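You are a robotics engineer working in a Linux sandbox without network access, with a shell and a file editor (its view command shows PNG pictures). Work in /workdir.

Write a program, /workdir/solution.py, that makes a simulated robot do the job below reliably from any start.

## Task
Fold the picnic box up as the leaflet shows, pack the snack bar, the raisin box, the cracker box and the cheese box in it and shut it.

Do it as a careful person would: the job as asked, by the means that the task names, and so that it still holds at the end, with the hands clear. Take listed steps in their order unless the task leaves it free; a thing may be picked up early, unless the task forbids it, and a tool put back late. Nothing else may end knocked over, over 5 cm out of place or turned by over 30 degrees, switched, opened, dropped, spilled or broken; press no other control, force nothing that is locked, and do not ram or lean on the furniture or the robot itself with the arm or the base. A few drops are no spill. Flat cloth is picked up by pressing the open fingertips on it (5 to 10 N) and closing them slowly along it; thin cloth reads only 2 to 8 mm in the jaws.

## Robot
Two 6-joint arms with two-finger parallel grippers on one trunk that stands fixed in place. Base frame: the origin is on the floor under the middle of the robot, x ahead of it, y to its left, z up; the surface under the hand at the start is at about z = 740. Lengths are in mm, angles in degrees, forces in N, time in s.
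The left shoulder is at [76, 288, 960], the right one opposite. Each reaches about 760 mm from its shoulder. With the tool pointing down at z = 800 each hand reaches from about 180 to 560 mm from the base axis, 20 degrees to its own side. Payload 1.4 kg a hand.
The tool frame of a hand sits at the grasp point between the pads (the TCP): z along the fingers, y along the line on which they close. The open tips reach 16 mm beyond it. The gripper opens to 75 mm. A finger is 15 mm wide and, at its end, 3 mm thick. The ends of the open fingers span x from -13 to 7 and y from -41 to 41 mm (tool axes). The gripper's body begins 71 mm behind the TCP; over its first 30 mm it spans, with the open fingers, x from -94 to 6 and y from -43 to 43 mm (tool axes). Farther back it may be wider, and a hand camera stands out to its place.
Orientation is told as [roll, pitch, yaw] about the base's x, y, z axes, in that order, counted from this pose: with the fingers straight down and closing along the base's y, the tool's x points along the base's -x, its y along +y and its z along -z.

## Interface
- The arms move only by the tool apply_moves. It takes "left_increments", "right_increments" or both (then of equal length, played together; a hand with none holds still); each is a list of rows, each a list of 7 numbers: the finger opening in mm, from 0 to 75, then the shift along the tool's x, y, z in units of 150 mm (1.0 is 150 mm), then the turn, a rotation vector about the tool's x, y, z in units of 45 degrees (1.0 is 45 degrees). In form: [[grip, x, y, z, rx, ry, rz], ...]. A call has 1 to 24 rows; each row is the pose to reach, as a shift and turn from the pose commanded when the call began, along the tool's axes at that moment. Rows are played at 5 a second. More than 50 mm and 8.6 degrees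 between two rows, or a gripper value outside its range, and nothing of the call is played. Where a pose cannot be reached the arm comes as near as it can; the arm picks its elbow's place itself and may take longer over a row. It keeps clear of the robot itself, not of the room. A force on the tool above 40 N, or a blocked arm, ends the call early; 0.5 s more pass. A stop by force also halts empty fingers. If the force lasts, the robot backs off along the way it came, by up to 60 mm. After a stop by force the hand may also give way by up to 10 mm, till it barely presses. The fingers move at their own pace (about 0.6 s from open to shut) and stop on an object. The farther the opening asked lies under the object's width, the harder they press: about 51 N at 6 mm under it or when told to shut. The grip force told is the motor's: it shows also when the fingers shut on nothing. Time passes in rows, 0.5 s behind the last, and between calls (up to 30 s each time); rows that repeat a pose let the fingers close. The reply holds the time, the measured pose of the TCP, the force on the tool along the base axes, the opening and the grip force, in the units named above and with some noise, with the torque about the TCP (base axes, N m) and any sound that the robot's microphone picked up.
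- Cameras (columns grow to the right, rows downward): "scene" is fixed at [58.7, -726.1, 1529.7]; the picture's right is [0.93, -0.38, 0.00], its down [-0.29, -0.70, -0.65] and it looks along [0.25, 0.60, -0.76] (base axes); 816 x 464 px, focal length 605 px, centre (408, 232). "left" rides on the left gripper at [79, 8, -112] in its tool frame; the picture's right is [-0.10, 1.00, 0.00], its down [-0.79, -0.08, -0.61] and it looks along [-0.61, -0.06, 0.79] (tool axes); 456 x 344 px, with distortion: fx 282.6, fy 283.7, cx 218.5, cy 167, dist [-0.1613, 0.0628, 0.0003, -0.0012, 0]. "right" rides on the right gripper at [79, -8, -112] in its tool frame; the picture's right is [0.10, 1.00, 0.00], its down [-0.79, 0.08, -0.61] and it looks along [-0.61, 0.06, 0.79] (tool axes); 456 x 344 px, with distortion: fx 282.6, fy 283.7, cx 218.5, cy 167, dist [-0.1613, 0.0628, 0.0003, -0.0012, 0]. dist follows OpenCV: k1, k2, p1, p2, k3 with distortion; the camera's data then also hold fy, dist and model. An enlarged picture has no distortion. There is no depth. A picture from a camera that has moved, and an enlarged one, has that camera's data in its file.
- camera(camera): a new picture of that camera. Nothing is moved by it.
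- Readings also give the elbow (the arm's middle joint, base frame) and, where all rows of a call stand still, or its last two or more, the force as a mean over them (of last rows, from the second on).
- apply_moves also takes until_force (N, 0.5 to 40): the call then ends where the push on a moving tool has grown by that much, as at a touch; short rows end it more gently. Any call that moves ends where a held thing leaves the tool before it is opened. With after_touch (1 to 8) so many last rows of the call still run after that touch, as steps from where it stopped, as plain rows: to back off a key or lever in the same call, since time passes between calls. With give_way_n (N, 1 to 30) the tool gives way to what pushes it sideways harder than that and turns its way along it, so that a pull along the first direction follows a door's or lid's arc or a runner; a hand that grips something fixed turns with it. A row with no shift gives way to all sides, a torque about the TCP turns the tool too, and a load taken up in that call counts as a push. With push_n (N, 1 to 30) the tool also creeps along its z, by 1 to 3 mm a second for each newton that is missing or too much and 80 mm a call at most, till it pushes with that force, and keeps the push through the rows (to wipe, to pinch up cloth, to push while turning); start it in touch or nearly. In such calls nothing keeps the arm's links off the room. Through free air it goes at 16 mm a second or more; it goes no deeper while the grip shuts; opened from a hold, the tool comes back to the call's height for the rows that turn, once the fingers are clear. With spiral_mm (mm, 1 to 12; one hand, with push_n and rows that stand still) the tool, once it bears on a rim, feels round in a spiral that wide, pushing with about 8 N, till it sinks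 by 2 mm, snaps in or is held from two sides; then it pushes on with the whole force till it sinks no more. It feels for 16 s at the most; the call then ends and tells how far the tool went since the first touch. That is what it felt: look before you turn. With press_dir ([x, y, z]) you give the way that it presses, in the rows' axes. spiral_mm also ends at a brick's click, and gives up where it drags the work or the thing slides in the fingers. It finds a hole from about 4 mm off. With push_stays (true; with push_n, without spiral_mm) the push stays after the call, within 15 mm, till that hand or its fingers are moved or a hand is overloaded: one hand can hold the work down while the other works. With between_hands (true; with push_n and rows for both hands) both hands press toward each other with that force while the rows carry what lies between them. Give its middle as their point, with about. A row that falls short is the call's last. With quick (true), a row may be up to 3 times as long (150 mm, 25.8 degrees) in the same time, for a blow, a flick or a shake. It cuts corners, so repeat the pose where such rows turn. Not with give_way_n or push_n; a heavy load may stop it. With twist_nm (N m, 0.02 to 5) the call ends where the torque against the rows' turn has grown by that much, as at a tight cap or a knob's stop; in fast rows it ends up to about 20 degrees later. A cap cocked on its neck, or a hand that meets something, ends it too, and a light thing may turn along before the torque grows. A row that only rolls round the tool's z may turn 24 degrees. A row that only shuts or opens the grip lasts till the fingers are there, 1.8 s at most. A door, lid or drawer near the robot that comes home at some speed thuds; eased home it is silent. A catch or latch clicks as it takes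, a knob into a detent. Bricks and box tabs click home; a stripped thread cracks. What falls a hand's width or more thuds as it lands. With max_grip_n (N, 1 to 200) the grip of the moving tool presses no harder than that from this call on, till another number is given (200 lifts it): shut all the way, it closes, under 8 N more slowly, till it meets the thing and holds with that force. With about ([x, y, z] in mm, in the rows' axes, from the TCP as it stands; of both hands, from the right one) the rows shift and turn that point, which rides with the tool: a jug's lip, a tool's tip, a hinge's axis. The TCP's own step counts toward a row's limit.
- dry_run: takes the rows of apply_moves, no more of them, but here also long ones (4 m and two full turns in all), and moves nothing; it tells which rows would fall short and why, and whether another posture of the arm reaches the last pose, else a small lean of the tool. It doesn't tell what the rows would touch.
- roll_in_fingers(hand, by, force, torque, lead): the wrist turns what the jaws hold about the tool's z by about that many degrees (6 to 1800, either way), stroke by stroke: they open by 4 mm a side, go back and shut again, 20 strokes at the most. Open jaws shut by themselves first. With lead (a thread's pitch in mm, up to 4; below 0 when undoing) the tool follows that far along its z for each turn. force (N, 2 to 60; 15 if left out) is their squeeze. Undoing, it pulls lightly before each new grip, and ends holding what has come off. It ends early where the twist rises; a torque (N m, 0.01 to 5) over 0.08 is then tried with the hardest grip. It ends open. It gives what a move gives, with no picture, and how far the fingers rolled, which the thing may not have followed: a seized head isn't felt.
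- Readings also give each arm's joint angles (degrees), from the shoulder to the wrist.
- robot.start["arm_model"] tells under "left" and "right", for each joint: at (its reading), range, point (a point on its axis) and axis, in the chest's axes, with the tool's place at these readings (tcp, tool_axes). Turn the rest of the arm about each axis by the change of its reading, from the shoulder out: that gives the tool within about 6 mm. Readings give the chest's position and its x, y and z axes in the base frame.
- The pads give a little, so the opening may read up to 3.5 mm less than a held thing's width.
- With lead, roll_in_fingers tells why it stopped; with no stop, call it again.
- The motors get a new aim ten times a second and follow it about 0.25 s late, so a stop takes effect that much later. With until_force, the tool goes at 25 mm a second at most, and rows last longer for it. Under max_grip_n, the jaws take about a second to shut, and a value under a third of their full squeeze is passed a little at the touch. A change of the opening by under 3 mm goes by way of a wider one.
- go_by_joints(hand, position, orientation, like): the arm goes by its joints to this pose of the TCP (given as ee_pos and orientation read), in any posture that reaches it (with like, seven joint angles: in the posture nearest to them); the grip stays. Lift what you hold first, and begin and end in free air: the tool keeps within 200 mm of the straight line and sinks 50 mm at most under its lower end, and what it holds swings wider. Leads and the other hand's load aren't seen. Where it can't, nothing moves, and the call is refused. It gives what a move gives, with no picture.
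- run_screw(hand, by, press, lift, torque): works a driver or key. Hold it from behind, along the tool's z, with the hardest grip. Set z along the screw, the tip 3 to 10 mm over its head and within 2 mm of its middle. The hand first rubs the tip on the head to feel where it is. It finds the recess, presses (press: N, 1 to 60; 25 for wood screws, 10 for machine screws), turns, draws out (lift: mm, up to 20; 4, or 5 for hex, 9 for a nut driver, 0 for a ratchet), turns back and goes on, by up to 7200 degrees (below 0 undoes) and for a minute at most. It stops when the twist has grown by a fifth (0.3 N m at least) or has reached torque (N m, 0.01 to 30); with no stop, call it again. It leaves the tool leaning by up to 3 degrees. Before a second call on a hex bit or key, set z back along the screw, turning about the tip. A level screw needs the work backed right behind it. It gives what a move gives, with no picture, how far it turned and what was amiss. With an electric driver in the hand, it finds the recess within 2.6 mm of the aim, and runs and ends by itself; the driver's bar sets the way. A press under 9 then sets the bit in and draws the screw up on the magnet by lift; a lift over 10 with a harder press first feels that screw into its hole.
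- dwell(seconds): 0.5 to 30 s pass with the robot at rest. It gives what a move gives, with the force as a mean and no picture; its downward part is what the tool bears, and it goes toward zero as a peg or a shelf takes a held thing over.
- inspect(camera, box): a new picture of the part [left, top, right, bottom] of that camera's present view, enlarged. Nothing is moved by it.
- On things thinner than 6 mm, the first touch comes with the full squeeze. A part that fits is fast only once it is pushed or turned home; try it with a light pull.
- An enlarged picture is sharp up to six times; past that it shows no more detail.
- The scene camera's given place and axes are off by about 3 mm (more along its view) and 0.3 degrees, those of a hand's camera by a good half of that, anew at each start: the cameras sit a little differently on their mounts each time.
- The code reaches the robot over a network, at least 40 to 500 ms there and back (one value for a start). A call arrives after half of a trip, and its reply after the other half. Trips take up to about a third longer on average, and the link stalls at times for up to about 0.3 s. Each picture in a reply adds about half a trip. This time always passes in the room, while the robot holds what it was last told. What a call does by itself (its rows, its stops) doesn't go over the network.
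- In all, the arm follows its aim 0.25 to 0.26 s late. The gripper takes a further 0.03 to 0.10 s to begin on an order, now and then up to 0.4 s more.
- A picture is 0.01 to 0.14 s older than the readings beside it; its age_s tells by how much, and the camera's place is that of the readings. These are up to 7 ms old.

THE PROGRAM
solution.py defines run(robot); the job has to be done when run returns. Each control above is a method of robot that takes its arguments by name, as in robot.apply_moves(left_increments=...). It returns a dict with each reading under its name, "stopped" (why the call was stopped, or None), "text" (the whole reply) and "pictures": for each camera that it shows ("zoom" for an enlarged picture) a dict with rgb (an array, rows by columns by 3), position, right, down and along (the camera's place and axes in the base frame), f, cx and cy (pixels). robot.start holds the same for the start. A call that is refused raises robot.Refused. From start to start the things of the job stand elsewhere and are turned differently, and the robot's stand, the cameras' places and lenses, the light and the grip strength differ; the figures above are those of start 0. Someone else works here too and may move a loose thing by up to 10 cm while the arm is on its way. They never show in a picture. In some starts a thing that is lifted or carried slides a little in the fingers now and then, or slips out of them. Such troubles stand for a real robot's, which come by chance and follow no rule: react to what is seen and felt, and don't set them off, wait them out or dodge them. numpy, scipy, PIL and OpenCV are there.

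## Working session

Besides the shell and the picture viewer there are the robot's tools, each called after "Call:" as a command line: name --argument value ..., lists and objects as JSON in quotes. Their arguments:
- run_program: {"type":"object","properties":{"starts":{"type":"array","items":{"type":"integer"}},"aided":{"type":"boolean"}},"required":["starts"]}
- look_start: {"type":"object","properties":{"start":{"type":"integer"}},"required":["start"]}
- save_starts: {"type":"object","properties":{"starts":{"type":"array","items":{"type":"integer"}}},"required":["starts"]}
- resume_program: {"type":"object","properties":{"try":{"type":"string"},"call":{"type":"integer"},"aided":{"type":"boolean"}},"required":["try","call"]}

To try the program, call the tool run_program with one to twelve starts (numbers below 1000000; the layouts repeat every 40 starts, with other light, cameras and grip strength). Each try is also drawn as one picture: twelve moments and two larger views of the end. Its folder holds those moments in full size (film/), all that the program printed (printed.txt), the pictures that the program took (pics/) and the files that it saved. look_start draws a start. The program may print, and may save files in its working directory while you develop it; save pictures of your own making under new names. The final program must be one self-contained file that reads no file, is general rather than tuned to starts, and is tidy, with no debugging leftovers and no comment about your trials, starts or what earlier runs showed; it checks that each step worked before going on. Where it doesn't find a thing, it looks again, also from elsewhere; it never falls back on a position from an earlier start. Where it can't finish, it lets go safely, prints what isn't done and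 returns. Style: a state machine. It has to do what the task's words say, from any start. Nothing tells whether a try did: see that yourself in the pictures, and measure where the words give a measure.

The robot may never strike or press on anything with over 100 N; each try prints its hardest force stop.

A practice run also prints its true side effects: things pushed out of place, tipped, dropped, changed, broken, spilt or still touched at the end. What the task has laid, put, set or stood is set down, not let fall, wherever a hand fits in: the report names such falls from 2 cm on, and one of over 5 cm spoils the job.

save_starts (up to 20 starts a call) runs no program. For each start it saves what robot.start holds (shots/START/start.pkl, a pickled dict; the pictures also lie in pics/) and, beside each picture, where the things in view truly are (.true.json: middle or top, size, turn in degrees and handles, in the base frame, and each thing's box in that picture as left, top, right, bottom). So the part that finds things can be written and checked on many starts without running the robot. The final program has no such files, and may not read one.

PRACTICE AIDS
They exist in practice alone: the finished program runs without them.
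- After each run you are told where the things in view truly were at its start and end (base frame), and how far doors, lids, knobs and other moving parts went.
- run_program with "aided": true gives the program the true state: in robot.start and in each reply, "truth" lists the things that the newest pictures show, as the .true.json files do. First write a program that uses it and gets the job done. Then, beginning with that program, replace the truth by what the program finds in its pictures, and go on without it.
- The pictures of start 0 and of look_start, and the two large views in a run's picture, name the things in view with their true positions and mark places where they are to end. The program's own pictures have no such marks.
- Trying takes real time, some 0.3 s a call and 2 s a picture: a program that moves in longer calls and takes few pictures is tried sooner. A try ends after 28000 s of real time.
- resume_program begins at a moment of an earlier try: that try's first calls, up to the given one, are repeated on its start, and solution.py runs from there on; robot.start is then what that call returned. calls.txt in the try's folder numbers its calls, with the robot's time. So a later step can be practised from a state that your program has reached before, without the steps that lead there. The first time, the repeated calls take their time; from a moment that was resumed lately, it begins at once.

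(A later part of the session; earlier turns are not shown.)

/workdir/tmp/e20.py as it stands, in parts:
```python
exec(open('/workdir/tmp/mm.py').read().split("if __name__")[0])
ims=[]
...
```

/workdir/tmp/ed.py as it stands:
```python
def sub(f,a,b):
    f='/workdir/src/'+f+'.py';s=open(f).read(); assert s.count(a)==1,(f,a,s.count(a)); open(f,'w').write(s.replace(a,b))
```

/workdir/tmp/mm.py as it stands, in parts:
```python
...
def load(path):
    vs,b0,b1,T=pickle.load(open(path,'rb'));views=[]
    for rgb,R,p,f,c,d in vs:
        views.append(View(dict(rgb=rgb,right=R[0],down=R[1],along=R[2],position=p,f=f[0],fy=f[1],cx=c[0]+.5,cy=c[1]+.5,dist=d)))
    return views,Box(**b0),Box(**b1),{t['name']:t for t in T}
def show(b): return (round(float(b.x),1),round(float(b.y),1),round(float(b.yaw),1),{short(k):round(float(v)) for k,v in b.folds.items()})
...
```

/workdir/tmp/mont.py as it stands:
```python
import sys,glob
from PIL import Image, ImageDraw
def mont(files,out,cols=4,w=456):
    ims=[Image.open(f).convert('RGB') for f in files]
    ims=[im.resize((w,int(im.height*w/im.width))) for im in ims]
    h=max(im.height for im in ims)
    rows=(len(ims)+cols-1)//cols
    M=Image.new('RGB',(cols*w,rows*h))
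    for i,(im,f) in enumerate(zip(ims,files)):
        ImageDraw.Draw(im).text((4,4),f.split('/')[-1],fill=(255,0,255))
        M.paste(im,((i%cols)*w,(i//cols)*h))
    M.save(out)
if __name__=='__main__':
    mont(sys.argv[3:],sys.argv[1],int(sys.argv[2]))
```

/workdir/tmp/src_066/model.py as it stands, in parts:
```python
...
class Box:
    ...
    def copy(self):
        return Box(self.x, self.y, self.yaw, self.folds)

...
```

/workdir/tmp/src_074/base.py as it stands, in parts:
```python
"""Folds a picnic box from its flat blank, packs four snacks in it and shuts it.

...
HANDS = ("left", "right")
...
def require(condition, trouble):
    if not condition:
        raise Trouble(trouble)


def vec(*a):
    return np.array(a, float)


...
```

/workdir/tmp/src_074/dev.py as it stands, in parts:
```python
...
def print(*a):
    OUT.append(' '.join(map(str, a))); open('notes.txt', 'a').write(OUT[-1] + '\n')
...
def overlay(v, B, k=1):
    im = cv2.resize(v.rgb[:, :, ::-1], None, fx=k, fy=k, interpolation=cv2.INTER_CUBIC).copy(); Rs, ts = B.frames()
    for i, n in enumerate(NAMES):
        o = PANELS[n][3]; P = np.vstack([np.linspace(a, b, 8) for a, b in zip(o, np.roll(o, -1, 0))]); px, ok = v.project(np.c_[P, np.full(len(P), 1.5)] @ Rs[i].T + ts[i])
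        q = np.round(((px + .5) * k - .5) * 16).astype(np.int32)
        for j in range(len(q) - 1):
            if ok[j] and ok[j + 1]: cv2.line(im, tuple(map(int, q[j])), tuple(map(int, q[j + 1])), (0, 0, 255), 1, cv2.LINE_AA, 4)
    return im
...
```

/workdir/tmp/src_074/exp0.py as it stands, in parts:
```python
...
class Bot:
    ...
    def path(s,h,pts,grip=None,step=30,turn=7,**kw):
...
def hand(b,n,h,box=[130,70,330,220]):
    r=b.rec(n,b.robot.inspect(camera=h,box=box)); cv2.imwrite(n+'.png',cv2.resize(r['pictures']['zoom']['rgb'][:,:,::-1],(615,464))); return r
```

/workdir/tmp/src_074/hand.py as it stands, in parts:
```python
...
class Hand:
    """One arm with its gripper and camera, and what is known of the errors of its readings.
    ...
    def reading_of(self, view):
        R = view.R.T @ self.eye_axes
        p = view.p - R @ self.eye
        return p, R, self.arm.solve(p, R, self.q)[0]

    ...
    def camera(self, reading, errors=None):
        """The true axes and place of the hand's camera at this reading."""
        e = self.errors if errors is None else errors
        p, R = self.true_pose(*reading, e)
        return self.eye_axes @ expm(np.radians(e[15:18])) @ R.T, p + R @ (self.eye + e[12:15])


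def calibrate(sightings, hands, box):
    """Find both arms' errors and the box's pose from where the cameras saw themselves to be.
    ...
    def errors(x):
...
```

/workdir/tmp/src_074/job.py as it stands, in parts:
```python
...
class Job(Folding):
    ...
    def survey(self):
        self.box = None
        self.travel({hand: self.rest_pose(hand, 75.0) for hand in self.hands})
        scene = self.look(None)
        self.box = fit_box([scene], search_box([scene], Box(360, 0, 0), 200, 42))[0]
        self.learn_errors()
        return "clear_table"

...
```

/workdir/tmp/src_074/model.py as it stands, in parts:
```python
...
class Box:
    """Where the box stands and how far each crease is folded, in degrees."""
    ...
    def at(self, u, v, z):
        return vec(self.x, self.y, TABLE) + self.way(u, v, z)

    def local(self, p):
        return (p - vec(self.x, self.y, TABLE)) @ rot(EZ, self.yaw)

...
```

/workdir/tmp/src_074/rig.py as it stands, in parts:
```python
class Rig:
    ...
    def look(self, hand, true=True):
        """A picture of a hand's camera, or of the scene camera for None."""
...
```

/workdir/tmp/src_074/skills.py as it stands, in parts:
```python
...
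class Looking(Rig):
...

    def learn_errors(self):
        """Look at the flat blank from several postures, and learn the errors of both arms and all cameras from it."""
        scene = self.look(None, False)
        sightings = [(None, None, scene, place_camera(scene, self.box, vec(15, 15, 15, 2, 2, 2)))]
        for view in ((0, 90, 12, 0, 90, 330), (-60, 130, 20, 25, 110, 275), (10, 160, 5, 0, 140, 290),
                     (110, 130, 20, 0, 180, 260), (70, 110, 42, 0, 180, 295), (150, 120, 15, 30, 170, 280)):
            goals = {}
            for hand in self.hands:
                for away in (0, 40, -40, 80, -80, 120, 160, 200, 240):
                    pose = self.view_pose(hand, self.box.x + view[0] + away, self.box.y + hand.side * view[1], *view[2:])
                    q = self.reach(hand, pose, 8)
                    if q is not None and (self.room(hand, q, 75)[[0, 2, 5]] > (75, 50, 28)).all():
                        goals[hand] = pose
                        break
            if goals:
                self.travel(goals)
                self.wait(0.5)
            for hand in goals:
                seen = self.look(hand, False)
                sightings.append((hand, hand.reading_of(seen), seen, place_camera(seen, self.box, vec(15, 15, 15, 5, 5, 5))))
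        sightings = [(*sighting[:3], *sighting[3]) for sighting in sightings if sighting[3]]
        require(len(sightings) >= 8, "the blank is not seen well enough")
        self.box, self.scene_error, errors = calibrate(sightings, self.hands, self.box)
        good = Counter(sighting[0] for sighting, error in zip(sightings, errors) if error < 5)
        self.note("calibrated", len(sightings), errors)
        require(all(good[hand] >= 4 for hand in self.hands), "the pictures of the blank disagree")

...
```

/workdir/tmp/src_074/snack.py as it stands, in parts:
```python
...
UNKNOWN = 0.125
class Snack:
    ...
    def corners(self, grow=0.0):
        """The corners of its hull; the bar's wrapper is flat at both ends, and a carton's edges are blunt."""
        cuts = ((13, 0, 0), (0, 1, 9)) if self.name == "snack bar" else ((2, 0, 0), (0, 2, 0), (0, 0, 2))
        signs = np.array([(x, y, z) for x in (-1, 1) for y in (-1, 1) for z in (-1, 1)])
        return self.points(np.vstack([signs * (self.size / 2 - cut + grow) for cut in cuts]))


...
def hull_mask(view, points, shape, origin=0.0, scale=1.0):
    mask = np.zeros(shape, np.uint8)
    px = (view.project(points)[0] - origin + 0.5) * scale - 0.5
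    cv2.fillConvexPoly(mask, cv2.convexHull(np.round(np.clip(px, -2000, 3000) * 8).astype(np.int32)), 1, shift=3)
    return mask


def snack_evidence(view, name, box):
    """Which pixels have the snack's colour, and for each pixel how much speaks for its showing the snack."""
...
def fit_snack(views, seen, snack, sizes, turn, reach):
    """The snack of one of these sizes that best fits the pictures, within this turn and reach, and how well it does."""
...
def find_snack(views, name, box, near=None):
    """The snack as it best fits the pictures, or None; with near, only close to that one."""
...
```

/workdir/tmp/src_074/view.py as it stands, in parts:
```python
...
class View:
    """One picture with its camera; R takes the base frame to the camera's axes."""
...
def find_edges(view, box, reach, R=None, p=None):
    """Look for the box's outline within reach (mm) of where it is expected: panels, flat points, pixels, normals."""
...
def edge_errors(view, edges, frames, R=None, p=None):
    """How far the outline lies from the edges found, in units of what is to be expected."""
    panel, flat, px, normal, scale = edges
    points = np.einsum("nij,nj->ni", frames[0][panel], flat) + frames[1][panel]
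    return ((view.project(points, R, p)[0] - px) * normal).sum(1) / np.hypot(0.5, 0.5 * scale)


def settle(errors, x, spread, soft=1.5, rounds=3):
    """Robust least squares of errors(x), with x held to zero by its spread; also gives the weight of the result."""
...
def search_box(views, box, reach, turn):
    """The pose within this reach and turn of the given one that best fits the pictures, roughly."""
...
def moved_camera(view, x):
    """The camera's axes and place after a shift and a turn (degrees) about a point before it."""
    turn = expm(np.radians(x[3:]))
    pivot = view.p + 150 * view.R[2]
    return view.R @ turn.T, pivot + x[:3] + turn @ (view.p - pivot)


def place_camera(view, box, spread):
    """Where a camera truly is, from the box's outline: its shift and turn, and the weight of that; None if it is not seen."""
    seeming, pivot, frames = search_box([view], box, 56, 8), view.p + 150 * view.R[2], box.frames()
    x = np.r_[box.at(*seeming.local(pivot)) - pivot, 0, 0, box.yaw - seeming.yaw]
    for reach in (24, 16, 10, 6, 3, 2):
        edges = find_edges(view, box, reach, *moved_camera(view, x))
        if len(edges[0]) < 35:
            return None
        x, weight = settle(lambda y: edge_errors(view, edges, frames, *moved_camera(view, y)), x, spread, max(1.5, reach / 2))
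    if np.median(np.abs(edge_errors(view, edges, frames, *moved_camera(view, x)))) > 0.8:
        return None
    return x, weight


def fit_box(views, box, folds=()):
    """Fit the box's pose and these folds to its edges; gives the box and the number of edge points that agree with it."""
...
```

View /workdir/tmp/m.png

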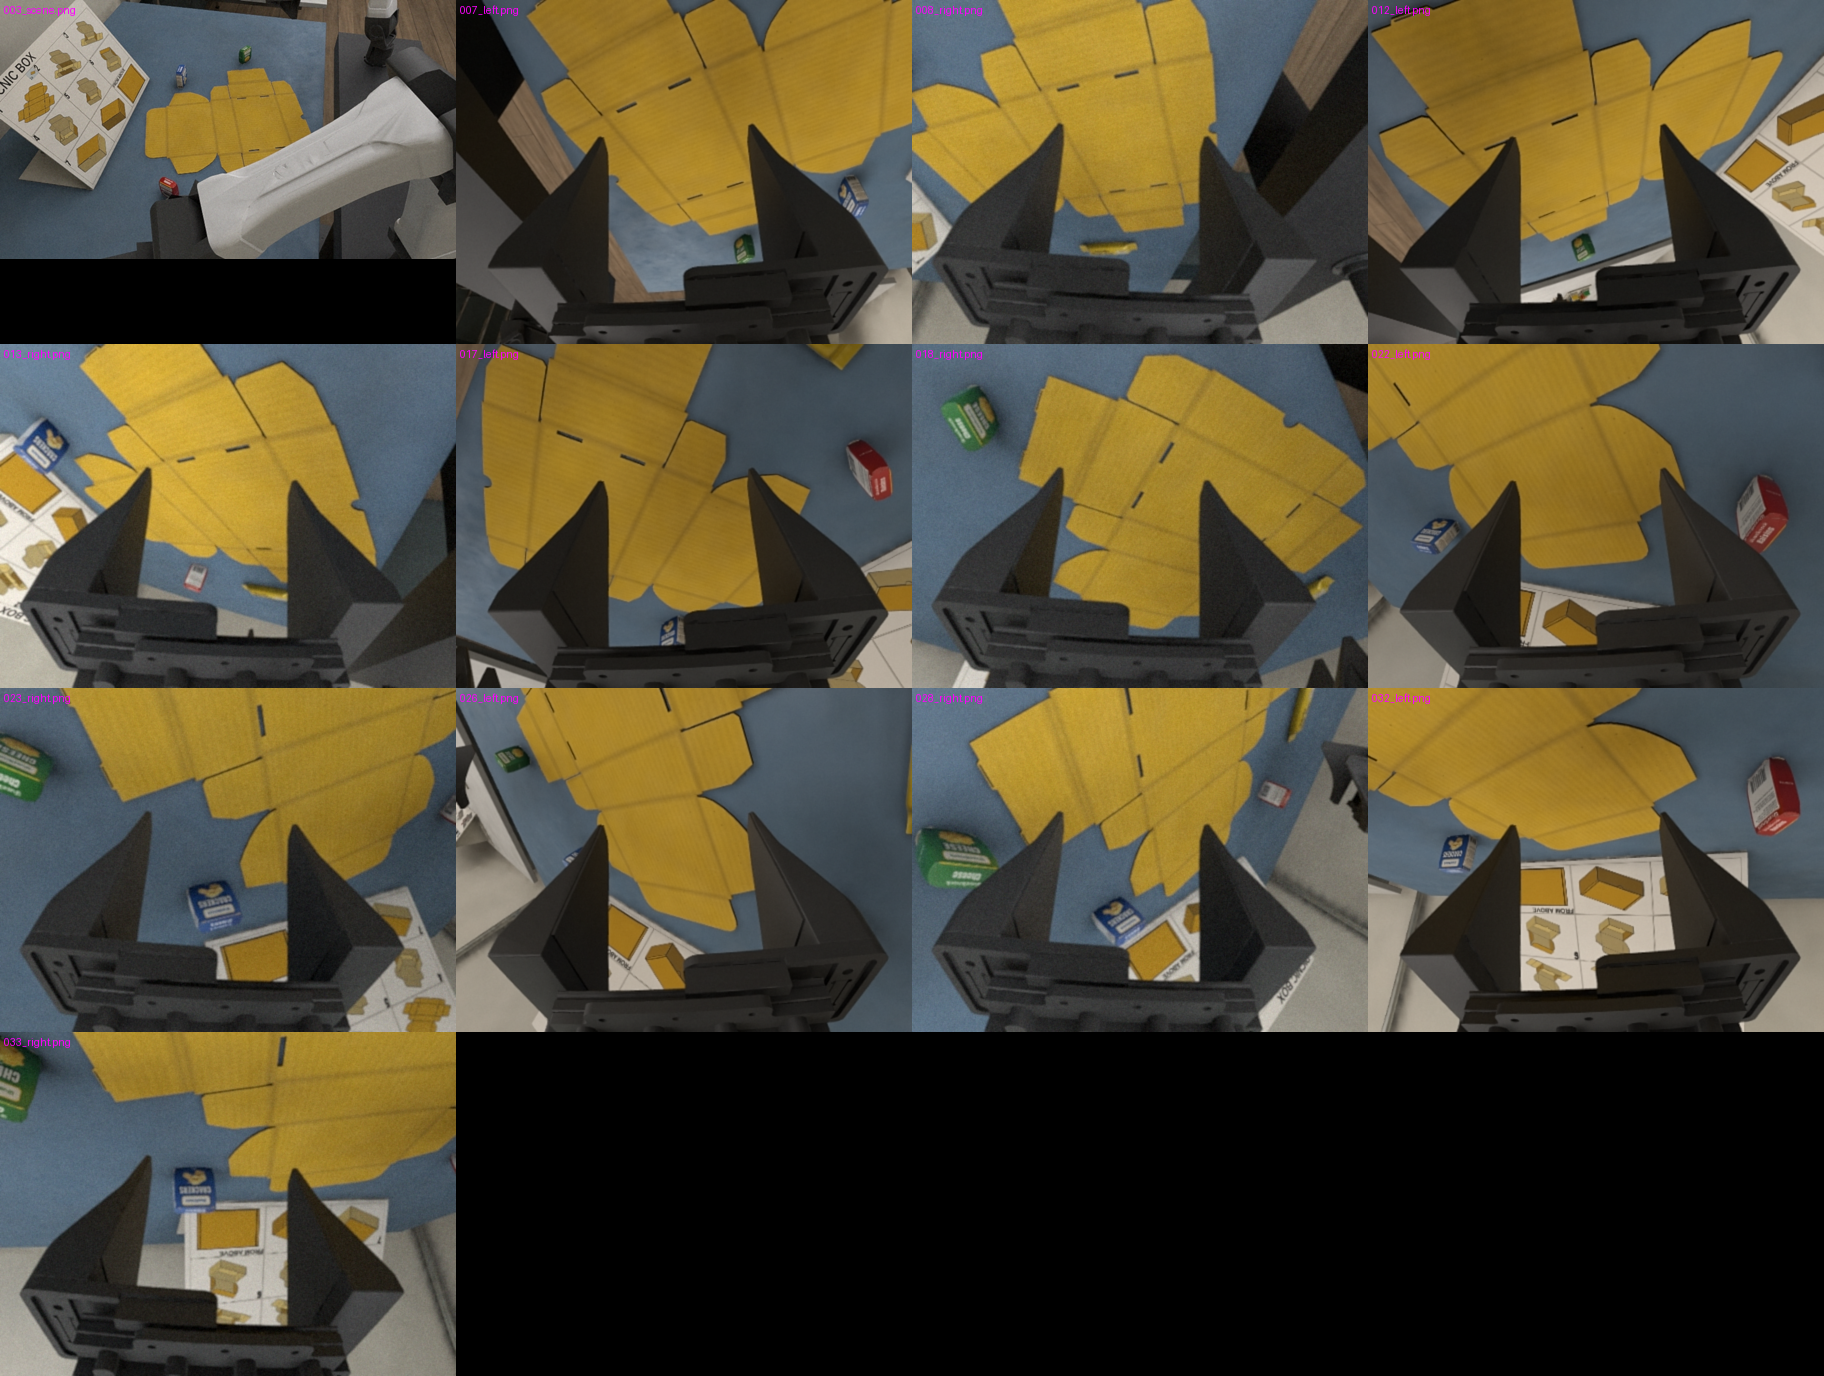

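Call:
save_starts --starts '[5003,5004,5010]'

```text
shots/5003: start.pkl, pics/000_scene.true.json, pics/000_right.true.json, pics/000_left.true.json
shots/5004: start.pkl, pics/000_scene.true.json, pics/000_right.true.json, pics/000_left.true.json
shots/5010: start.pkl, pics/000_scene.true.json, pics/000_right.true.json, pics/000_left.true.json
```

```bash
cd /workdir && cat tmp/mm.py; cat tmp/ed.py; cat runs/074_start5004/printed.txt; cat runs/074_start5010/printed.txt; cat src/model.py | sed -n 60,125p
```

```text
"""offline re-measure: load(path) -> views, box before, box after, truth"""
import sys,os,pickle,json,time,glob
sys.path.insert(0,'/workdir/tmp')
from mont import mont
exec(''.join(open(f'/workdir/src/{n}.py').read() for n in('base','model','geo','view','hand','snack','rig','skills','job') if os.path.exists(f'/workdir/src/{n}.py')))
exec(open('/workdir/src/dev.py').read().split('class Dev')[0])
def load(path):
    vs,b0,b1,T=pickle.load(open(path,'rb'));views=[]
    for rgb,R,p,f,c,d in vs:
        views.append(View(dict(rgb=rgb,right=R[0],down=R[1],along=R[2],position=p,f=f[0],fy=f[1],cx=c[0]+.5,cy=c[1]+.5,dist=d)))
    return views,Box(**b0),Box(**b1),{t['name']:t for t in T}
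def show(b): return (round(float(b.x),1),round(float(b.y),1),round(float(b.yaw),1),{short(k):round(float(v)) for k,v in b.folds.items()})
del print
def sub(f,a,b):
    f='/workdir/src/'+f+'.py';s=open(f).read(); assert s.count(a)==1,(f,a,s.count(a)); open(f,'w').write(s.replace(a,b))
Trying to find the blank: the pictures of the blank disagree.
Trying to find the blank: the pictures of the blank disagree.
Trying to find the blank: the pictures of the blank disagree.
Trying to find the blank: the pictures of the blank disagree.
Trying to find the blank: the pictures of the blank disagree.
Trying to find the blank: the pictures of the blank disagree.
Not done: find the blank; move the snacks out of the way; fold up the back wall; fold up the front wall; fold in the left ears; fold in the right ears; roll over the right side wall; roll over the left side wall; pack the snacks; fold in the lid's right wing; fold in the lid's left wing; fold the tuck flap; lower the lid; shut the lid.
Trying to find the blank: the pictures of the blank disagree.
Trying to find the blank: the pictures of the blank disagree.
The box is folded, packed and shut.

def outline_points():
    """Points along the panels' edges: panel number, place, outward normal, and whether the edge is a crease."""
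    rows = []
    for i, name in enumerate(NAMES):
        outline = PANELS[name][3]
        for a, b in zip(outline, np.roll(outline, -1, 0)):
            n = max(1, round(np.linalg.norm(b - a) / 6))
            along = unit(b - a)
            rows += [(i, *(a + (b - a) * (k + 0.5) / n), along[1], -along[0]) for k in range(n)]
    rows = np.array(rows)
    u, v = np.abs(rows[:, 1:3]).T
    notch = (rows[:, 1] < -128) & (v < 13)
    tabs = (v > 238) & (u > 19) & (u < 51)
    rows = list(rows[~notch & ~tabs])
    rows += [(NAMES.index("front"), -129 + 10 * np.cos(a), 10 * np.sin(a), -np.cos(a), -np.sin(a)) for a in (-1, -0.5, 0, 0.5, 1)]
    rows = np.array(rows)
    crease = np.any([within(p[3], rows[:, 1:3] + 0.5 * rows[:, 3:5]) for p in PANELS.values()], 0)
    return rows[:, 0].astype(int), rows[:, 1:3], rows[:, 3:5], crease


EDGE_PANEL, EDGE_AT, EDGE_NORMAL, EDGE_CREASE = outline_points()


class Box:
    """Where the box stands and how far each crease is folded, in degrees."""

    def __init__(self, x, y, yaw, folds=None):
        self.x, self.y, self.yaw = x, y, yaw
        self.folds = {**dict.fromkeys(NAMES, 0.0), **(folds or {})}

    def toward(self, goal, share):
        """The box moved by this share of the way to a pose (x, y, yaw)."""
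        return Box(*(vec(self.x, self.y, self.yaw) * (1 - share) + vec(*goal) * share), self.folds)

    def is_at(self, goal, near):
        return np.hypot(self.x - goal[0], self.y - goal[1]) < near and abs(self.yaw - goal[2]) < near / 3.5

    def contains(self, snack):
        return (np.abs(self.local(vec(snack.x, snack.y, TABLE))[:2]) < (66, 105)).all()

    def way(self, u, v, z):
        return rot(EZ, self.yaw) @ vec(u, v, z)

    def at(self, u, v, z):
        return vec(self.x, self.y, TABLE) + self.way(u, v, z)

    def local(self, p):
        return (p - vec(self.x, self.y, TABLE)) @ rot(EZ, self.yaw)

    def folded(self, folds):
        return Box(self.x, self.y, self.yaw, {**self.folds, **folds})

    def on(self, name, u, v, z=BOARD / 2):
        """Where this point of the flat blank now is on its panel, and the panel's axes."""
        R, t = (part[NAMES.index(name)] for part in self.frames())
        return R @ vec(u, v, z) + t, R

    def frames(self):
        """For each panel the turn and shift that take its flat points to the base frame."""
        out = {None: (rot(EZ, self.yaw), vec(self.x, self.y, TABLE))}
        for name, (parent, hinge, way, _) in PANELS.items():
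            R, t = out[parent]
            fold = expm(vec(way[1], -way[0], 0) * np.radians(self.folds[name]))
            out[name] = (R @ fold, t + R @ (hinge - fold @ hinge))
        return np.array([out[n][0] for n in NAMES]), np.array([out[n][1] for n in NAMES])
```

```bash
cd /workdir && cat > tmp/cal.py <<'E'
exec(open('/workdir/tmp/mm.py').read())
from PIL import Image
def pic(f):
    d=json.load(open(f[:-4]+'.json')); d['rgb']=np.array(Image.open(f).convert('RGB')); return d
def replay(run,K,first=1,verbose=True,count=14):
    start=pickle.load(open(f'/workdir/shots/{K}/start.pkl','rb'))
    hands=[Hand(start,n) for n in HANDS]
    fs=sorted(glob.glob(f'/workdir/runs/{run}_start{K}/pics/*.png'),key=lambda f:int(os.path.basename(f).split('_')[0]))
    fs=[f for f in fs if int(os.path.basename(f).split('_')[0])>=first][:count]
    scene=View(pic(fs[0]))
    box=fit_box([scene],search_box([scene],Box(360,0,0),200,42))[0]
    T=[t for t in json.load(open(f'/workdir/shots/{K}/pics/000_scene.true.json'))['things']] if 0 else json.load(open(f'/workdir/shots/{K}/pics/000_scene.true.json'))
    T=T if isinstance(T,list) else T.get('things',T)
    b=[t for t in T if t['name']=='picnic box'][0]
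    print('scene box',show(box)[:3],'true',b['centre'],b['yaw']+90)
    scene=View(pic(fs[1]))
    S=[(None,None,scene,place_camera(scene,box,vec(15,15,15,2,2,2)))]
    for f in fs[2:]:
        if 'scene' in f: break
        h=hands['right' in os.path.basename(f)]
        v=View(pic(f),h.cast); h.q=h.arm.q0
        S.append((h,h.reading_of(v),v,place_camera(v,box,vec(15,15,15,5,5,5))))
    return hands,box,S,fs[1:]
if __name__=='__main__':
    hands,box,S,fs=replay(sys.argv[1],int(sys.argv[2]),int(sys.argv[3]) if len(sys.argv)>3 else 1)
    G=[(*s[:3],*s[3]) for s in S if s[3]]
    b,se,err=calibrate(G,hands,box); k=0
    for s,f in zip(S,fs):
        if s[3]: print(os.path.basename(f),s[3][0].round(1),round(err[k],1),np.sqrt(np.diag(np.linalg.inv(s[3][1]))).round(2)); k+=1
        else: print(os.path.basename(f),None)
    print(show(b)[:3],se.round(1))
    for h in hands: print(h.name,h.cast,h.errors.round(1))
E
python3 tmp/cal.py 074 5004; python3 tmp/cal.py 074 5010
```

```text
scene box (354.8, -103.8, 19.6) true [355.0, -108.0, 741.0] 20.0
003_scene.png [-0.1  0.3 -1.3 -0.1 -0.1 -0. ] 0.1 [1.15 0.64 1.01 0.07 0.08 0.05]
007_left.png [ 0.7 10.7 -6.2  2.9  1.3 -1.6] 1.0 [0.3  0.23 0.29 0.06 0.05 0.04]
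008_right.png [ 0.4  2.2 -1.2 -1.5  1.4 -0.1] 1.0 [0.29 0.27 0.37 0.07 0.06 0.04]
012_left.png [ 4.4 12.1 -9.7  3.5  1.  -1. ] 2.0 [0.16 0.16 0.15 0.03 0.04 0.03]
013_right.png [ 1.   3.4 -4.9 -1.   1.9 -0.5] 1.8 [0.2  0.21 0.38 0.04 0.06 0.04]
017_left.png [ 0.5 10.2 -4.8  2.7  1.5 -1.7] 0.6 [0.26 0.2  0.24 0.06 0.06 0.04]
018_right.png [ 0.4  1.   0.4 -1.4  1.8 -0.2] 1.4 [0.21 0.21 0.36 0.06 0.05 0.04]
022_left.png None
023_right.png [-2.8  3.7 -0.1 -1.4  2.  -0.1] 1.0 [0.44 0.21 0.71 0.1  0.1  0.07]
026_left.png None
028_right.png [ 0.4  5.1 -1.3 -0.6  2.   0.4] 0.9 [0.23 0.2  0.55 0.07 0.07 0.04]
032_left.png None
033_right.png [-3.5  2.8 -4.5 -1.2  2.3 -0.8] 1.3 [0.79 0.32 0.75 0.1  0.11 0.13]
(353.5, -105.9, 19.6) [-1.2 -1.7 -1.3 -0.  -0.  -0. ]
left (np.float32(-0.009455651), np.float32(0.0030605048)) [ 0.3 -0.4 -0.2  2.2  1.2 -1.5 10.4 -1.8 -1.6 -0.1 -0.1 -0.  -0.  -0.9
  1.8 -0.1  0.  -0. ]
right (np.float32(-0.06666088), np.float32(0.029443905)) [ 0.3 -0.5 -0.3  1.4  1.1  0.2  7.3  4.6 -1.4 -0.  -0.3 -0.   0.7 -1.4
 -1.6 -0.1 -0.1 -0.1]
scene box (410.7, -22.4, -17.1) true [413.0, -29.0, 741.0] -17.0
003_scene.png [-1.1  3.8 -6.1 -0.3  0.1 -0. ] 0.5 [1.42 1.56 1.49 0.12 0.09 0.04]
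007_left.png [-5.3  3.2  5.2 -3.1 -2.2 -1.8] 1.1 [0.34 0.32 0.38 0.06 0.06 0.05]
008_right.png [ 0.1  0.8 -2.8 -3.4  4.4  1.4] 0.4 [0.32 0.28 0.29 0.06 0.06 0.04]
011_left.png [-8.5  2.   7.7 -2.8 -1.8 -2.8] 1.0 [0.38 0.36 0.61 0.06 0.07 0.06]
012_right.png [  2.8  -2.3 -13.   -4.2   4.    0.6] 1.6 [0.16 0.22 0.28 0.04 0.04 0.04]
016_left.png [-5.1  2.4  4.3 -3.3 -2.2 -1.7] 0.9 [0.21 0.23 0.37 0.06 0.05 0.04]
017_right.png [-1.3  0.8  0.2 -3.1  4.4  1.6] 1.5 [0.33 0.21 0.25 0.06 0.08 0.04]
021_left.png [-5.8  5.5  7.6 -2.5 -3.3 -1.5] 1.2 [0.43 0.2  0.71 0.1  0.09 0.07]
022_right.png None
026_left.png [-4.1  9.8  7.5 -2.1 -4.2 -1. ] 0.8 [0.36 0.22 0.61 0.07 0.08 0.05]
027_right.png None
031_left.png [-10.2   1.3  10.   -1.9  -2.5  -2.6] 1.9 [0.65 0.33 0.6  0.09 0.09 0.11]
032_right.png None
(410.4, -30.9, -17.2) [-0.5 -4.5 -5.6 -0.2  0.1 -0.1]
left (np.float32(0.11634435), np.float32(-0.0641268)) [ -0.1  -0.1  -1.2  -2.8  -2.3  -1.7 -13.7   3.1  -0.4  -0.1  -0.5   0.1
   2.3  -1.7  -2.7  -0.2   0.1  -0. ]
right (np.float32(-0.09370071), np.float32(0.069770396)) [ 0.3 -0.5 -0.2  5.   1.7 -1.3 20.9  4.2 -5.  -0.2 -0.1 -0.3 -0.6 -1.8
 -2.7 -0.   0.1 -0. ]
```

```bash
cd /workdir && cat > tmp/cal2.py <<'E'
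exec(open('/workdir/tmp/cal.py').read().split("if __name__")[0])
import copy
def dbg(view,box,spread,tag):
    seeming, pivot, frames = search_box([view], box, 56, 8), view.p + 150 * view.R[2], box.frames()
    x = np.r_[box.at(*seeming.local(pivot)) - pivot, 0, 0, box.yaw - seeming.yaw]
    print(tag,'seed',x.round(1))
    for reach in (24, 16, 10, 6, 3, 2):
        edges = find_edges(view, box, reach, *moved_camera(view, x))
        if len(edges[0]) < 10: print('few',len(edges[0])); break
        x, weight = settle(lambda y: edge_errors(view, edges, frames, *moved_camera(view, y)), x, spread, max(1.5, reach / 2))
        print('  ',reach,len(edges[0]),x.round(1),np.median(np.abs(edge_errors(view, edges, frames, *moved_camera(view, x)))).round(2))
    v=copy.copy(view); v.R,v.p=moved_camera(view,x)
    im=overlay(v,box)
    for p in edges[2]: cv2.circle(im,tuple(np.round(p).astype(int).tolist()),2,(255,255,255),-1)
    cv2.imwrite(f'/workdir/tmp/c_{tag}.png',im); return f'/workdir/tmp/c_{tag}.png'
out=[]
for K in (5004,5010):
    hands,box,S,fs=replay('074',K)
    for s,f in zip(S,fs):
        if not s[3]: out.append(dbg(s[2],box,vec(15,15,15,5,5,5),f'{K}_'+os.path.basename(f)[:-4]))
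mont(out,'/workdir/tmp/m.png',3)
E
python3 tmp/cal2.py
```

```text
scene box (354.8, -103.8, 19.6) true [355.0, -108.0, 741.0] 20.0
5004_022_left seed [-66.   28.1   0.    0.    0.    8. ]
   24 95 [-73.   36.9   7.2   0.5  -1.4   6.9] 4.17
   16 93 [-75.6  36.5   6.4   0.5  -1.8   7.2] 3.76
   10 93 [-76.8  36.6   1.   -0.1  -2.8   7.1] 3.42
   6 83 [-77.1  37.1  -1.   -0.2  -3.3   7. ] 3.0
   3 72 [-76.1  38.1  -0.5  -0.2  -3.3   6.7] 2.61
   2 70 [-76.9  38.2   0.1  -0.1  -3.4   6.7] 2.25
5004_026_left seed [-85.2  30.5   0.    0.    0.    8. ]
   24 129 [-77.3  18.7 -20.7  -0.4  -3.9   7.7] 3.67
   16 129 [-80.1  22.  -13.4   0.3  -3.3   7.7] 3.77
   10 127 [-79.6  19.4 -11.2   0.6  -3.1   7.8] 3.48
   6 125 [-78.5  18.4 -10.3   0.7  -2.9   7.8] 3.15
   3 113 [-74.7  14.3 -12.5   0.7  -3.2   7.4] 2.53
   2 109 [-71.2  12.5 -12.1   0.9  -3.    7. ] 2.23
5004_032_left seed [-25.   22.7   0.    0.    0.   -8. ]
   24 110 [-23.   25.   25.4   2.7   5.3  -8.4] 5.42
   16 111 [-20.1  27.1  22.2   1.8   4.8  -9.4] 4.64
   10 88 [-18.8  29.2  18.4   0.7   4.1  -9.8] 2.61
   6 79 [-17.3  30.1  14.4   0.3   3.4 -10.2] 2.15
   3 74 [-15.8  30.8  10.6  -0.2   2.8 -10.5] 1.88
   2 72 [-14.1  30.    8.1  -0.4   2.6 -10. ] 1.46
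scene box (410.7, -22.4, -17.1) true [413.0, -29.0, 741.0] -17.0
5010_022_right seed [-73.6 -28.4   0.    0.    0.   -5.3]
   24 99 [-81.  -27.8  10.3  -0.2   0.8  -6.9] 4.15
   16 95 [-81.1 -24.7   6.9  -0.1   0.2  -7.2] 3.81
   10 95 [-80.5 -26.6   7.8   0.1   0.4  -7. ] 3.8
   6 82 [-82.  -28.6   3.1   0.7  -0.5  -6.8] 3.1
   3 73 [-83.  -28.4   2.7   0.7  -0.8  -6.9] 2.75
   2 72 [-83.7 -27.5   3.3   0.5  -0.9  -7. ] 2.61
5010_027_right seed [-87.1 -14.1   0.    0.    0.   -8. ]
   24 122 [-77.1 -15.6 -14.6   1.4  -1.4  -7. ] 3.76
   16 125 [-79.3 -16.9 -10.6   1.   -1.   -7.2] 3.53
   10 123 [-79.5 -14.9  -8.4   0.7  -0.7  -7.4] 3.21
   6 117 [-79.4 -14.8  -2.7   0.1   0.1  -7.6] 3.15
   3 109 [-78.7 -15.7   2.5  -0.4   0.8  -7.7] 2.68
   2 102 [-78.9 -14.9   7.4  -1.    1.4  -7.9] 2.41
5010_032_right seed [-37.9 -12.4   0.    0.    0.    6.7]
   24 79 [-30.3 -18.3  21.2  -2.    7.2   8.4] 2.67
   16 98 [-29.4 -18.9  22.4  -2.2   7.5   9.1] 3.24
   10 91 [-27.9 -20.7  20.   -1.6   7.3   9.5] 2.77
   6 83 [-26.  -21.9  16.1  -1.1   6.7   9.8] 2.22
   3 77 [-22.4 -23.9  10.   -0.4   6.   10.5] 1.91
   2 71 [-20.9 -24.7   7.2  -0.1   5.5  10.8] 1.7
```

Call:
save_starts --starts '[5000,5001,5002,5005,5006,5007,5008,5009,5011]'

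```text
shots/5000: start.pkl, pics/000_scene.true.json, pics/000_right.true.json, pics/000_left.true.json
shots/5001: start.pkl, pics/000_scene.true.json, pics/000_right.true.json, pics/000_left.true.json
shots/5002: start.pkl, pics/000_scene.true.json, pics/000_right.true.json, pics/000_left.true.json
shots/5005: start.pkl, pics/000_scene.true.json, pics/000_right.true.json, pics/000_left.true.json
shots/5006: start.pkl, pics/000_scene.true.json, pics/000_right.true.json, pics/000_left.true.json
shots/5007: start.pkl, pics/000_scene.true.json, pics/000_right.true.json, pics/000_left.true.json
shots/5008: start.pkl, pics/000_scene.true.json, pics/000_right.true.json, pics/000_left.true.json
shots/5009: start.pkl, pics/000_scene.true.json, pics/000_right.true.json, pics/000_left.true.json
shots/5011: start.pkl, pics/000_scene.true.json, pics/000_right.true.json, pics/000_left.true.json
```

```bash
cd /workdir && python3 - <<'E'
exec(open('tmp/ed.py').read())
sub('view','''def place_camera(view, box, spread):
    """Where a camera truly is, from the box's outline: its shift and turn, and the weight of that; None if it is not seen."""
    seeming, pivot, frames = search_box([view], box, 56, 8), view.p + 150 * view.R[2], box.frames()
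    x = np.r_[box.at(*seeming.local(pivot)) - pivot, 0, 0, box.yaw - seeming.yaw]
    for reach in (24, 16, 10, 6, 3, 2):
        edges = find_edges(view, box, reach, *moved_camera(view, x))
        if len(edges[0]) < 35:
            return None
        x, weight = settle(lambda y: edge_errors(view, edges, frames, *moved_camera(view, y)), x, spread, max(1.5, reach / 2))
    if np.median(np.abs(edge_errors(view, edges, frames, *moved_camera(view, x)))) > 0.8:
        return None
    return x, weight
''','''def place_camera(view, box, spread, guesses=()):
    """Where a camera truly is, from the box's outline: its shift and turn, and the weight of that; None if it is not seen."""
    seeming, pivot, frames, fits = search_box([view], box, 56, 8), view.p + 150 * view.R[2], box.frames(), []
    for x in (np.r_[box.at(*seeming.local(pivot)) - pivot, 0, 0, box.yaw - seeming.yaw], np.zeros(6), *guesses):
        for reach in (24, 16, 10, 6, 3, 2):
            edges = find_edges(view, box, reach, *moved_camera(view, x))
            if len(edges[0]) < 35:
                break
            x, weight = settle(lambda y: edge_errors(view, edges, frames, *moved_camera(view, y)), x, spread, max(1.5, reach / 2))
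        else:
            errors = np.abs(edge_errors(view, edges, frames, *moved_camera(view, x)))
            if np.median(errors) <= 0.8:
                fits.append(((errors < 1).sum(), x, weight))
    return max(fits, key=lambda fit: fit[0])[1:] if fits else None
''')
sub('skills','''                seen = self.look(hand, False)
                sightings.append((hand, hand.reading_of(seen), seen, place_camera(seen, self.box, vec(15, 15, 15, 5, 5, 5))))
''','''                seen = self.look(hand, False)
                before = [sighting[3][0] for sighting in sightings if sighting[0] is hand and sighting[3]]
                place = place_camera(seen, self.box, vec(15, 15, 15, 5, 5, 5), before[-2:])
                sightings.append((hand, hand.reading_of(seen), seen, place))
''')
sub('skills','''    def learn_errors(self):
        """Look at the flat blank from several postures, and learn the errors of both arms and all cameras from it."""''','''    def learn_errors(self, least):
        """Look at the flat blank from several postures, and learn the errors of both arms and all cameras from it.

        At least so many pictures of each hand have to agree."""''')
sub('skills','require(len(sightings) >= 8, "the blank','require(len(sightings) >= 2 * least, "the blank')
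sub('skills','good[hand] >= 4 for','good[hand] >= least for')
sub('job','self.learn_errors()','self.learn_errors(4 if self.setbacks < 2 else 3)')
s=open('tmp/cal.py').read()
s=s.replace("place_camera(v,box,vec(15,15,15,5,5,5))))","place_camera(v,box,vec(15,15,15,5,5,5),[s[3][0] for s in S if s[0] is h and s[3]][-2:])))")
open('tmp/cal.py','w').write(s)
E
python3 tmp/cal.py 074 5004; python3 tmp/cal.py 074 5010; ls runs/074_start5003/pics/*.png | sed 's/.*\///' | tr '\n' ' '
```

```text
scene box (354.8, -103.8, 19.6) true [355.0, -108.0, 741.0] 20.0
003_scene.png [-0.1  0.3 -1.3 -0.1 -0.1 -0. ] 0.1 [1.15 0.64 1.01 0.07 0.08 0.05]
007_left.png [ 0.7 10.7 -6.2  2.9  1.3 -1.6] 1.1 [0.29 0.23 0.29 0.06 0.05 0.04]
008_right.png [ 0.4  2.2 -1.2 -1.5  1.4 -0.1] 1.0 [0.29 0.27 0.37 0.07 0.06 0.04]
012_left.png [ 4.4 12.1 -9.7  3.5  1.  -1. ] 2.0 [0.16 0.16 0.15 0.03 0.04 0.03]
013_right.png [ 1.   3.4 -4.9 -1.   1.9 -0.5] 1.8 [0.2  0.2  0.37 0.04 0.06 0.04]
017_left.png [ 0.5 10.2 -4.8  2.8  1.5 -1.7] 1.0 [0.26 0.2  0.24 0.06 0.06 0.04]
018_right.png [ 0.4  1.   0.4 -1.4  1.8 -0.2] 1.4 [0.21 0.21 0.36 0.06 0.05 0.04]
022_left.png [-1.2  7.5 -5.7  2.6  2.  -1.3] 0.8 [0.26 0.24 0.66 0.1  0.15 0.05]
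023_right.png [-2.8  3.7 -0.1 -1.4  2.  -0.1] 1.0 [0.44 0.21 0.71 0.1  0.1  0.07]
026_left.png [ 0.3  4.4 -6.1  2.   1.9 -0.9] 1.0 [0.24 0.2  0.43 0.06 0.07 0.04]
028_right.png [ 0.4  5.1 -1.3 -0.6  2.   0.4] 0.9 [0.23 0.2  0.55 0.07 0.07 0.04]
032_left.png [  1.2   8.8 -10.5   3.6   1.8  -0.9] 1.0 [0.39 0.39 0.55 0.09 0.1  0.11]
033_right.png [-3.5  2.8 -4.5 -1.2  2.3 -0.8] 1.3 [0.8  0.32 0.75 0.1  0.11 0.13]
(353.5, -106.2, 19.6) [-1.1 -1.9 -1.3 -0.  -0.  -0. ]
left (np.float32(-0.009455651), np.float32(0.0030605048)) [ 0.2  0.1 -0.7  2.6  1.  -1.5  9.3 -1.3 -2.  -0.3 -0.2 -0.1  0.1 -1.3
  1.5  0.1  0.1 -0. ]
right (np.float32(-0.06666088), np.float32(0.029443905)) [ 0.2 -0.5 -0.3  1.4  1.1  0.2  7.2  4.4 -1.4 -0.  -0.3 -0.   0.7 -1.4
 -1.6 -0.1 -0.1 -0.1]
scene box (410.7, -22.4, -17.1) true [413.0, -29.0, 741.0] -17.0
003_scene.png [-1.1  3.8 -6.1 -0.3  0.1 -0. ] 0.5 [1.42 1.56 1.49 0.12 0.09 0.04]
007_left.png [-5.3  3.2  5.2 -3.1 -2.2 -1.8] 1.1 [0.34 0.32 0.38 0.06 0.06 0.05]
008_right.png [ 0.1  0.8 -2.8 -3.4  4.4  1.4] 0.6 [0.32 0.28 0.29 0.06 0.06 0.04]
011_left.png [-8.5  2.   7.7 -2.8 -1.8 -2.8] 1.0 [0.38 0.36 0.61 0.06 0.07 0.06]
012_right.png [  2.8  -2.3 -13.   -4.2   4.    0.6] 3.3 [0.16 0.22 0.28 0.04 0.04 0.04]
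016_left.png [-5.1  2.4  4.3 -3.3 -2.2 -1.7] 0.9 [0.21 0.23 0.37 0.06 0.05 0.04]
017_right.png [-1.3  0.8  0.2 -3.1  4.4  1.6] 1.7 [0.33 0.21 0.25 0.06 0.08 0.04]
021_left.png [-5.8  5.5  7.5 -2.5 -3.2 -1.5] 1.2 [0.43 0.2  0.71 0.1  0.09 0.07]
022_right.png [-6.8  2.1 -1.4 -2.6  4.6  1.3] 5.1 [0.26 0.26 0.73 0.11 0.15 0.05]
026_left.png [-4.1  9.8  7.5 -2.1 -4.2 -1. ] 0.8 [0.36 0.22 0.61 0.07 0.08 0.05]
027_right.png [-1.4  6.3 -1.5 -1.3  4.2  1.1] 1.2 [0.2  0.22 0.49 0.06 0.08 0.03]
031_left.png [-10.2   1.3  10.   -1.9  -2.5  -2.6] 1.9 [0.65 0.33 0.6  0.09 0.09 0.11]
032_right.png [ -3.5  -0.5 -12.9  -3.9   4.8   0.5] 0.9 [0.37 0.35 0.57 0.09 0.1  0.09]
(411.2, -31.3, -17.1) [-0.4 -4.9 -5.7 -0.2  0.1  0. ]
left (np.float32(0.11634435), np.float32(-0.0641268)) [ -0.2  -0.1  -1.2  -2.8  -2.3  -1.7 -13.4   2.2  -0.4  -0.1  -0.5   0.1
   2.3  -1.7  -2.7  -0.2   0.1  -0. ]
right (np.float32(-0.09370071), np.float32(0.069770396)) [-0.1 -0.2 -0.7  5.4  1.6 -1.9 19.5  5.6 -6.6 -0.3 -0.2 -0.   0.  -1.7
 -3.4 -0.1  0.2 -0.1]
000_left.png 000_right.png 000_scene.png 002_scene.png 003_scene.png 007_left.png 008_right.png 011_left.png 012_right.png 016_left.png 017_right.png 021_left.png 022_right.png 026_left.png 027_right.png 031_left.png 032_right.png 035_left.png 036_right.png 038_left.png 039_right.png 042_right.png 055_left.png 069_right.png 077_scene.png 079_left.png 080_right.png 083_left.png 084_right.png 086_left.png 087_right.png 090_right.png 097_scene.png 099_left.png 100_right.png 102_left.png 104_right.png 106_left.png 107_right.png 110_right.png 117_scene.png 119_left.png 120_right.png 122_left.png 123_right.png 126_left.png 127_right.png 130_right.png 136_scene.png 138_left.png 139_right.png 141_left.png 142_right.png 144_left.png 145_right.png 148_right.png 154_scene.png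 156_left.png 157_right.png 159_left.png 160_right.png 162_left.png 163_right.png 166_right.png 
```

```bash
cd /workdir && for k in 5000 5001 5002 5003 5005 5006 5007 5008 5009 5011; do python3 tmp/cal.py 074 $k | awk -v k=$k '/^scene box/{sb=$0} /png None/{n=n" "$1} /png \[/{split($0,a,"]"); split(a[2],b," "); e=e" "b[1]} /^\(/{fb=$1$2$3} END{print k, "None:" n, "err" e, fb, substr(sb,index(sb,"true"))}'; done
```

```text
5000 None: err 0.4 0.8 0.7 1.5 1.2 0.9 1.7 0.7 0.8 2.3 0.8 0.6 0.7 (341.9,-53.4,1.6) true [345.0, -52.0, 741.0] 2.0
5001 None: err 0.7 1.8 0.6 1.3 1.5 1.1 0.8 0.8 0.9 2.1 1.0 0.8 0.6 (415.4,-72.2,7.5) true [413.0, -72.0, 741.0] 8.0
5002 None: err 0.5 0.9 1.0 1.4 0.9 0.4 1.1 0.9 0.7 0.4 4.2 1.1 1.0 (276.3,-77.6,15.8) true [272.0, -73.0, 741.0] 16.0
5003 None: err 0.4 0.8 0.9 1.1 2.5 0.8 0.7 2.1 1.7 1.0 1.4 1.0 0.9 (424.6,-25.7,17.1) true [419.0, -28.0, 741.0] 17.0
5005 None: err 0.4 1.2 0.7 1.5 1.6 0.8 1.6 0.8 1.1 1.8 0.7 1.3 1.1 (343.6,-80.5,27.2) true [338.0, -83.0, 741.0] 27.0
5006 None: err 0.2 0.7 1.9 0.6 2.3 1.7 1.0 0.5 0.5 1.8 1.3 0.8 0.9 (429.1,63.4,18.0) true [429.0, 63.0, 741.0] 18.0
5007 None: err 0.2 0.5 0.8 1.4 0.9 0.8 1.2 0.5 0.7 1.1 1.0 1.1 0.4 (312.2,-39.1,10.9) true [310.0, -39.0, 741.0] 11.0
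5008 None: err 0.2 0.6 1.5 0.8 2.0 0.8 0.6 1.0 1.2 1.2 1.2 0.6 1.3 (326.4,52.8,18.2) true [326.0, 52.0, 741.0] 18.0
5009 None: err 0.5 0.5 1.8 0.8 1.5 1.0 1.0 1.3 0.7 0.8 1.1 0.6 1.2 (426.4,77.2,30.8) true [432.0, 76.0, 741.0] 31.0
5011 None: err 0.2 0.9 0.6 0.6 0.7 0.9 0.9 1.1 0.8 1.2 1.1 0.8 0.7 (292.6,37.0,2.4) true [291.0, 38.0, 741.0] 2.0
```

```bash
cd /workdir && P=runs/074_start5003/pics && python3 tmp/mont.py tmp/m.png 3 $P/036_right.png $P/039_right.png $P/069_right.png $P/084_right.png $P/087_right.png $P/090_right.png && cat runs/074_start5003/printed.txt | cut -c1-150; python3 - <<'E'
import json
T=json.load(open('/workdir/shots/5003/pics/000_scene.true.json'))
T=T if isinstance(T,list) else T.get('things',T)
for t in T:
    if 'now' not in t: print(t['name'],t['centre'],t['yaw'],t.get('size'))
E
```

```text
Trying to move the snacks out of the way: the cracker box is gone.
Trying to move the snacks out of the way: the cracker box is gone.
Trying to move the snacks out of the way: the cracker box is gone.
Trying to move the snacks out of the way: the cracker box is gone.
Trying to move the snacks out of the way: the cracker box is gone.
Trying to move the snacks out of the way: the cracker box is gone.
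Not done: move the snacks out of the way; fold up the back wall; fold up the front wall; fold in the left ears; fold in the right ears; roll over the 
picnic box [419.0, -28.0, 741.0] -73.0 [216.0, 133.0, 3.0]
snack bar [501.0, 261.0, 750.0] 12.0 [125.0, 34.0, 21.0]Traceback (most recent call last):
  File "<stdin>", line 5, in <module>
KeyError: 'centre'
```

View /workdir/tmp/m.png

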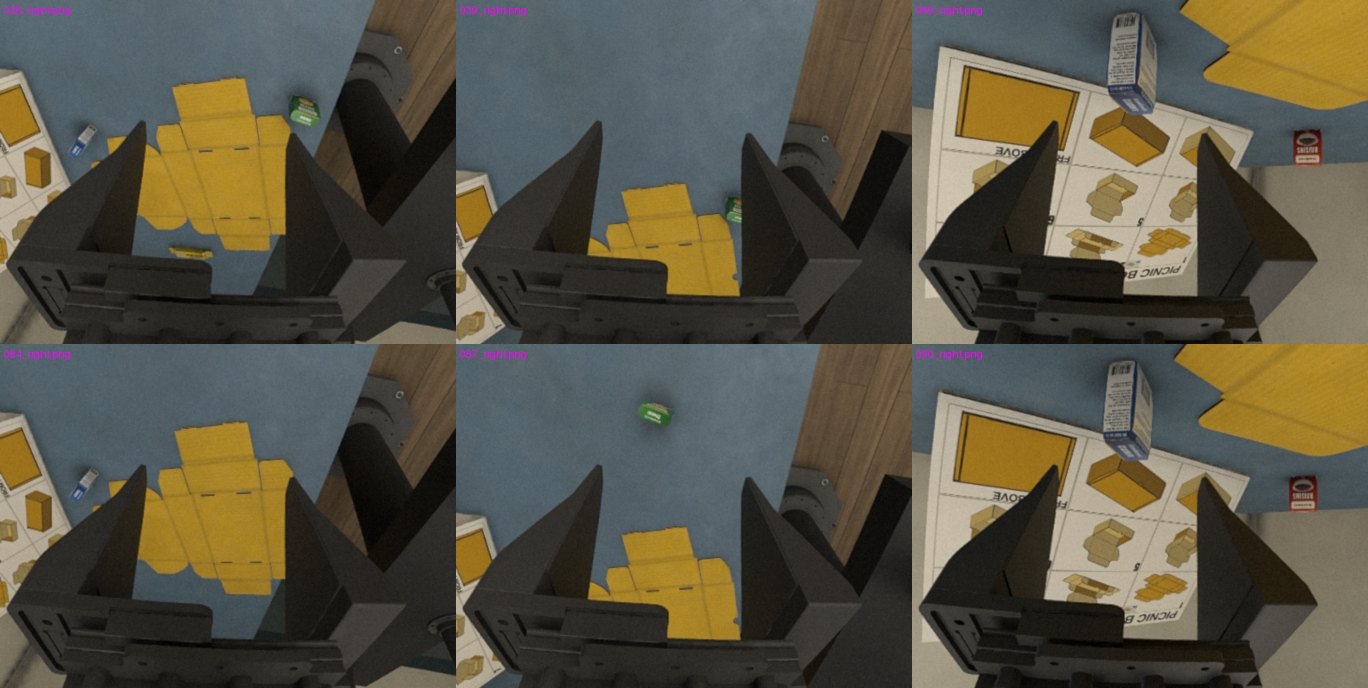

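```bash
cd /workdir && cat > tmp/cal3.py <<'E'
exec(open('/workdir/tmp/cal.py').read().split("if __name__")[0])
K=5003
hands,box,S,fs=replay('074',K)
box,se,err=calibrate([(*s[:3],*s[3]) for s in S if s[3]],hands,box)
def V(n):
    f=glob.glob(f'/workdir/runs/074_start{K}/pics/{n:03d}_*.png')[0]; h=hands['right' in os.path.basename(f)]
    v=View(pic(f),h.cast); h.q=h.arm.q0; v.R,v.p=h.camera(h.reading_of(v)); return v
scan=[V(n) for n in (35,36,38,39)]
s=find_snack(scan,'cracker box',box); print(vars(s))
pickle.dump(([(v.rgb,v.R,v.p,v.f,v.centre,v.dist) for v in [V(69)]],vars(box),vars(box),[dict(name='cracker box',centre=[728,-106,768],yaw=53,tilt=0)]),open('/workdir/tmp/s5003.pkl','wb'))
out=[]
for n in (69,90,110):
    v=V(n); seen=[snack_evidence(v,'cracker box',box)]
    q,f=fit_snack([v],seen,s,[s.size],12,12); print(q,f.x,f.y,f.yaw)
    own,ev=seen[0]
    inside, near, around = (hull_mask(v, f.corners(g), own.shape) > 0 for g in (-1.5, 4, 12)); ring=around&~near
    print('own',own[inside].mean(),'neg',(ev[inside]<0).mean(),'unk',(ev[inside]==UNKNOWN).mean(),'ring neg',(ev[ring]<0).mean(),'ring own',own[ring].mean())
    im=v.rgb[:,:,::-1].copy(); cv2.drawContours(im,cv2.findContours(hull_mask(v,f.corners(),own.shape),0,2)[0],-1,(0,0,255),1)
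    e=np.dstack([np.clip(ev*127+128,0,255).astype(np.uint8)]*3)
    cv2.imwrite(f'/workdir/tmp/c{n}.png',cv2.resize(np.hstack([im[:150,150:300],e[:150,150:300]]),None,fx=3,fy=3)); out.append(f'/workdir/tmp/c{n}.png')
mont(out[:2],'/workdir/tmp/m.png',2,800)
E
python3 tmp/cal3.py
```

```text
scene box (427.5, -29.7, 16.9) true [419.0, -28.0, 741.0] 17.0
{'name': 'cracker box', 'x': np.float64(732.0818087775567), 'y': np.float64(-107.02905001228635), 'yaw': np.float64(51.0), 'level': 740.0, 'size': array([52., 22., 56.]), 'parked': 0, 'packed': False}
0.0 738.0818087775567 -100.02905001228635 49.75
own 0.02737226277372263 neg 0.14911366006256518 unk 0.028936392075078206 ring neg 0.7622203811101905 ring own 0.0
0.0 737.0818087775567 -100.02905001228635 49.75
own 0.027303754266211604 neg 0.14465739039117878 unk 0.029929115253347335 ring neg 0.76969574853919 ring own 0.0
0.0 737.0818087775567 -101.02905001228635 49.75
own 0.02291500133226752 neg 0.1585398347988276 unk 0.029576338928856916 ring neg 0.7691671833023352 ring own 0.0
```

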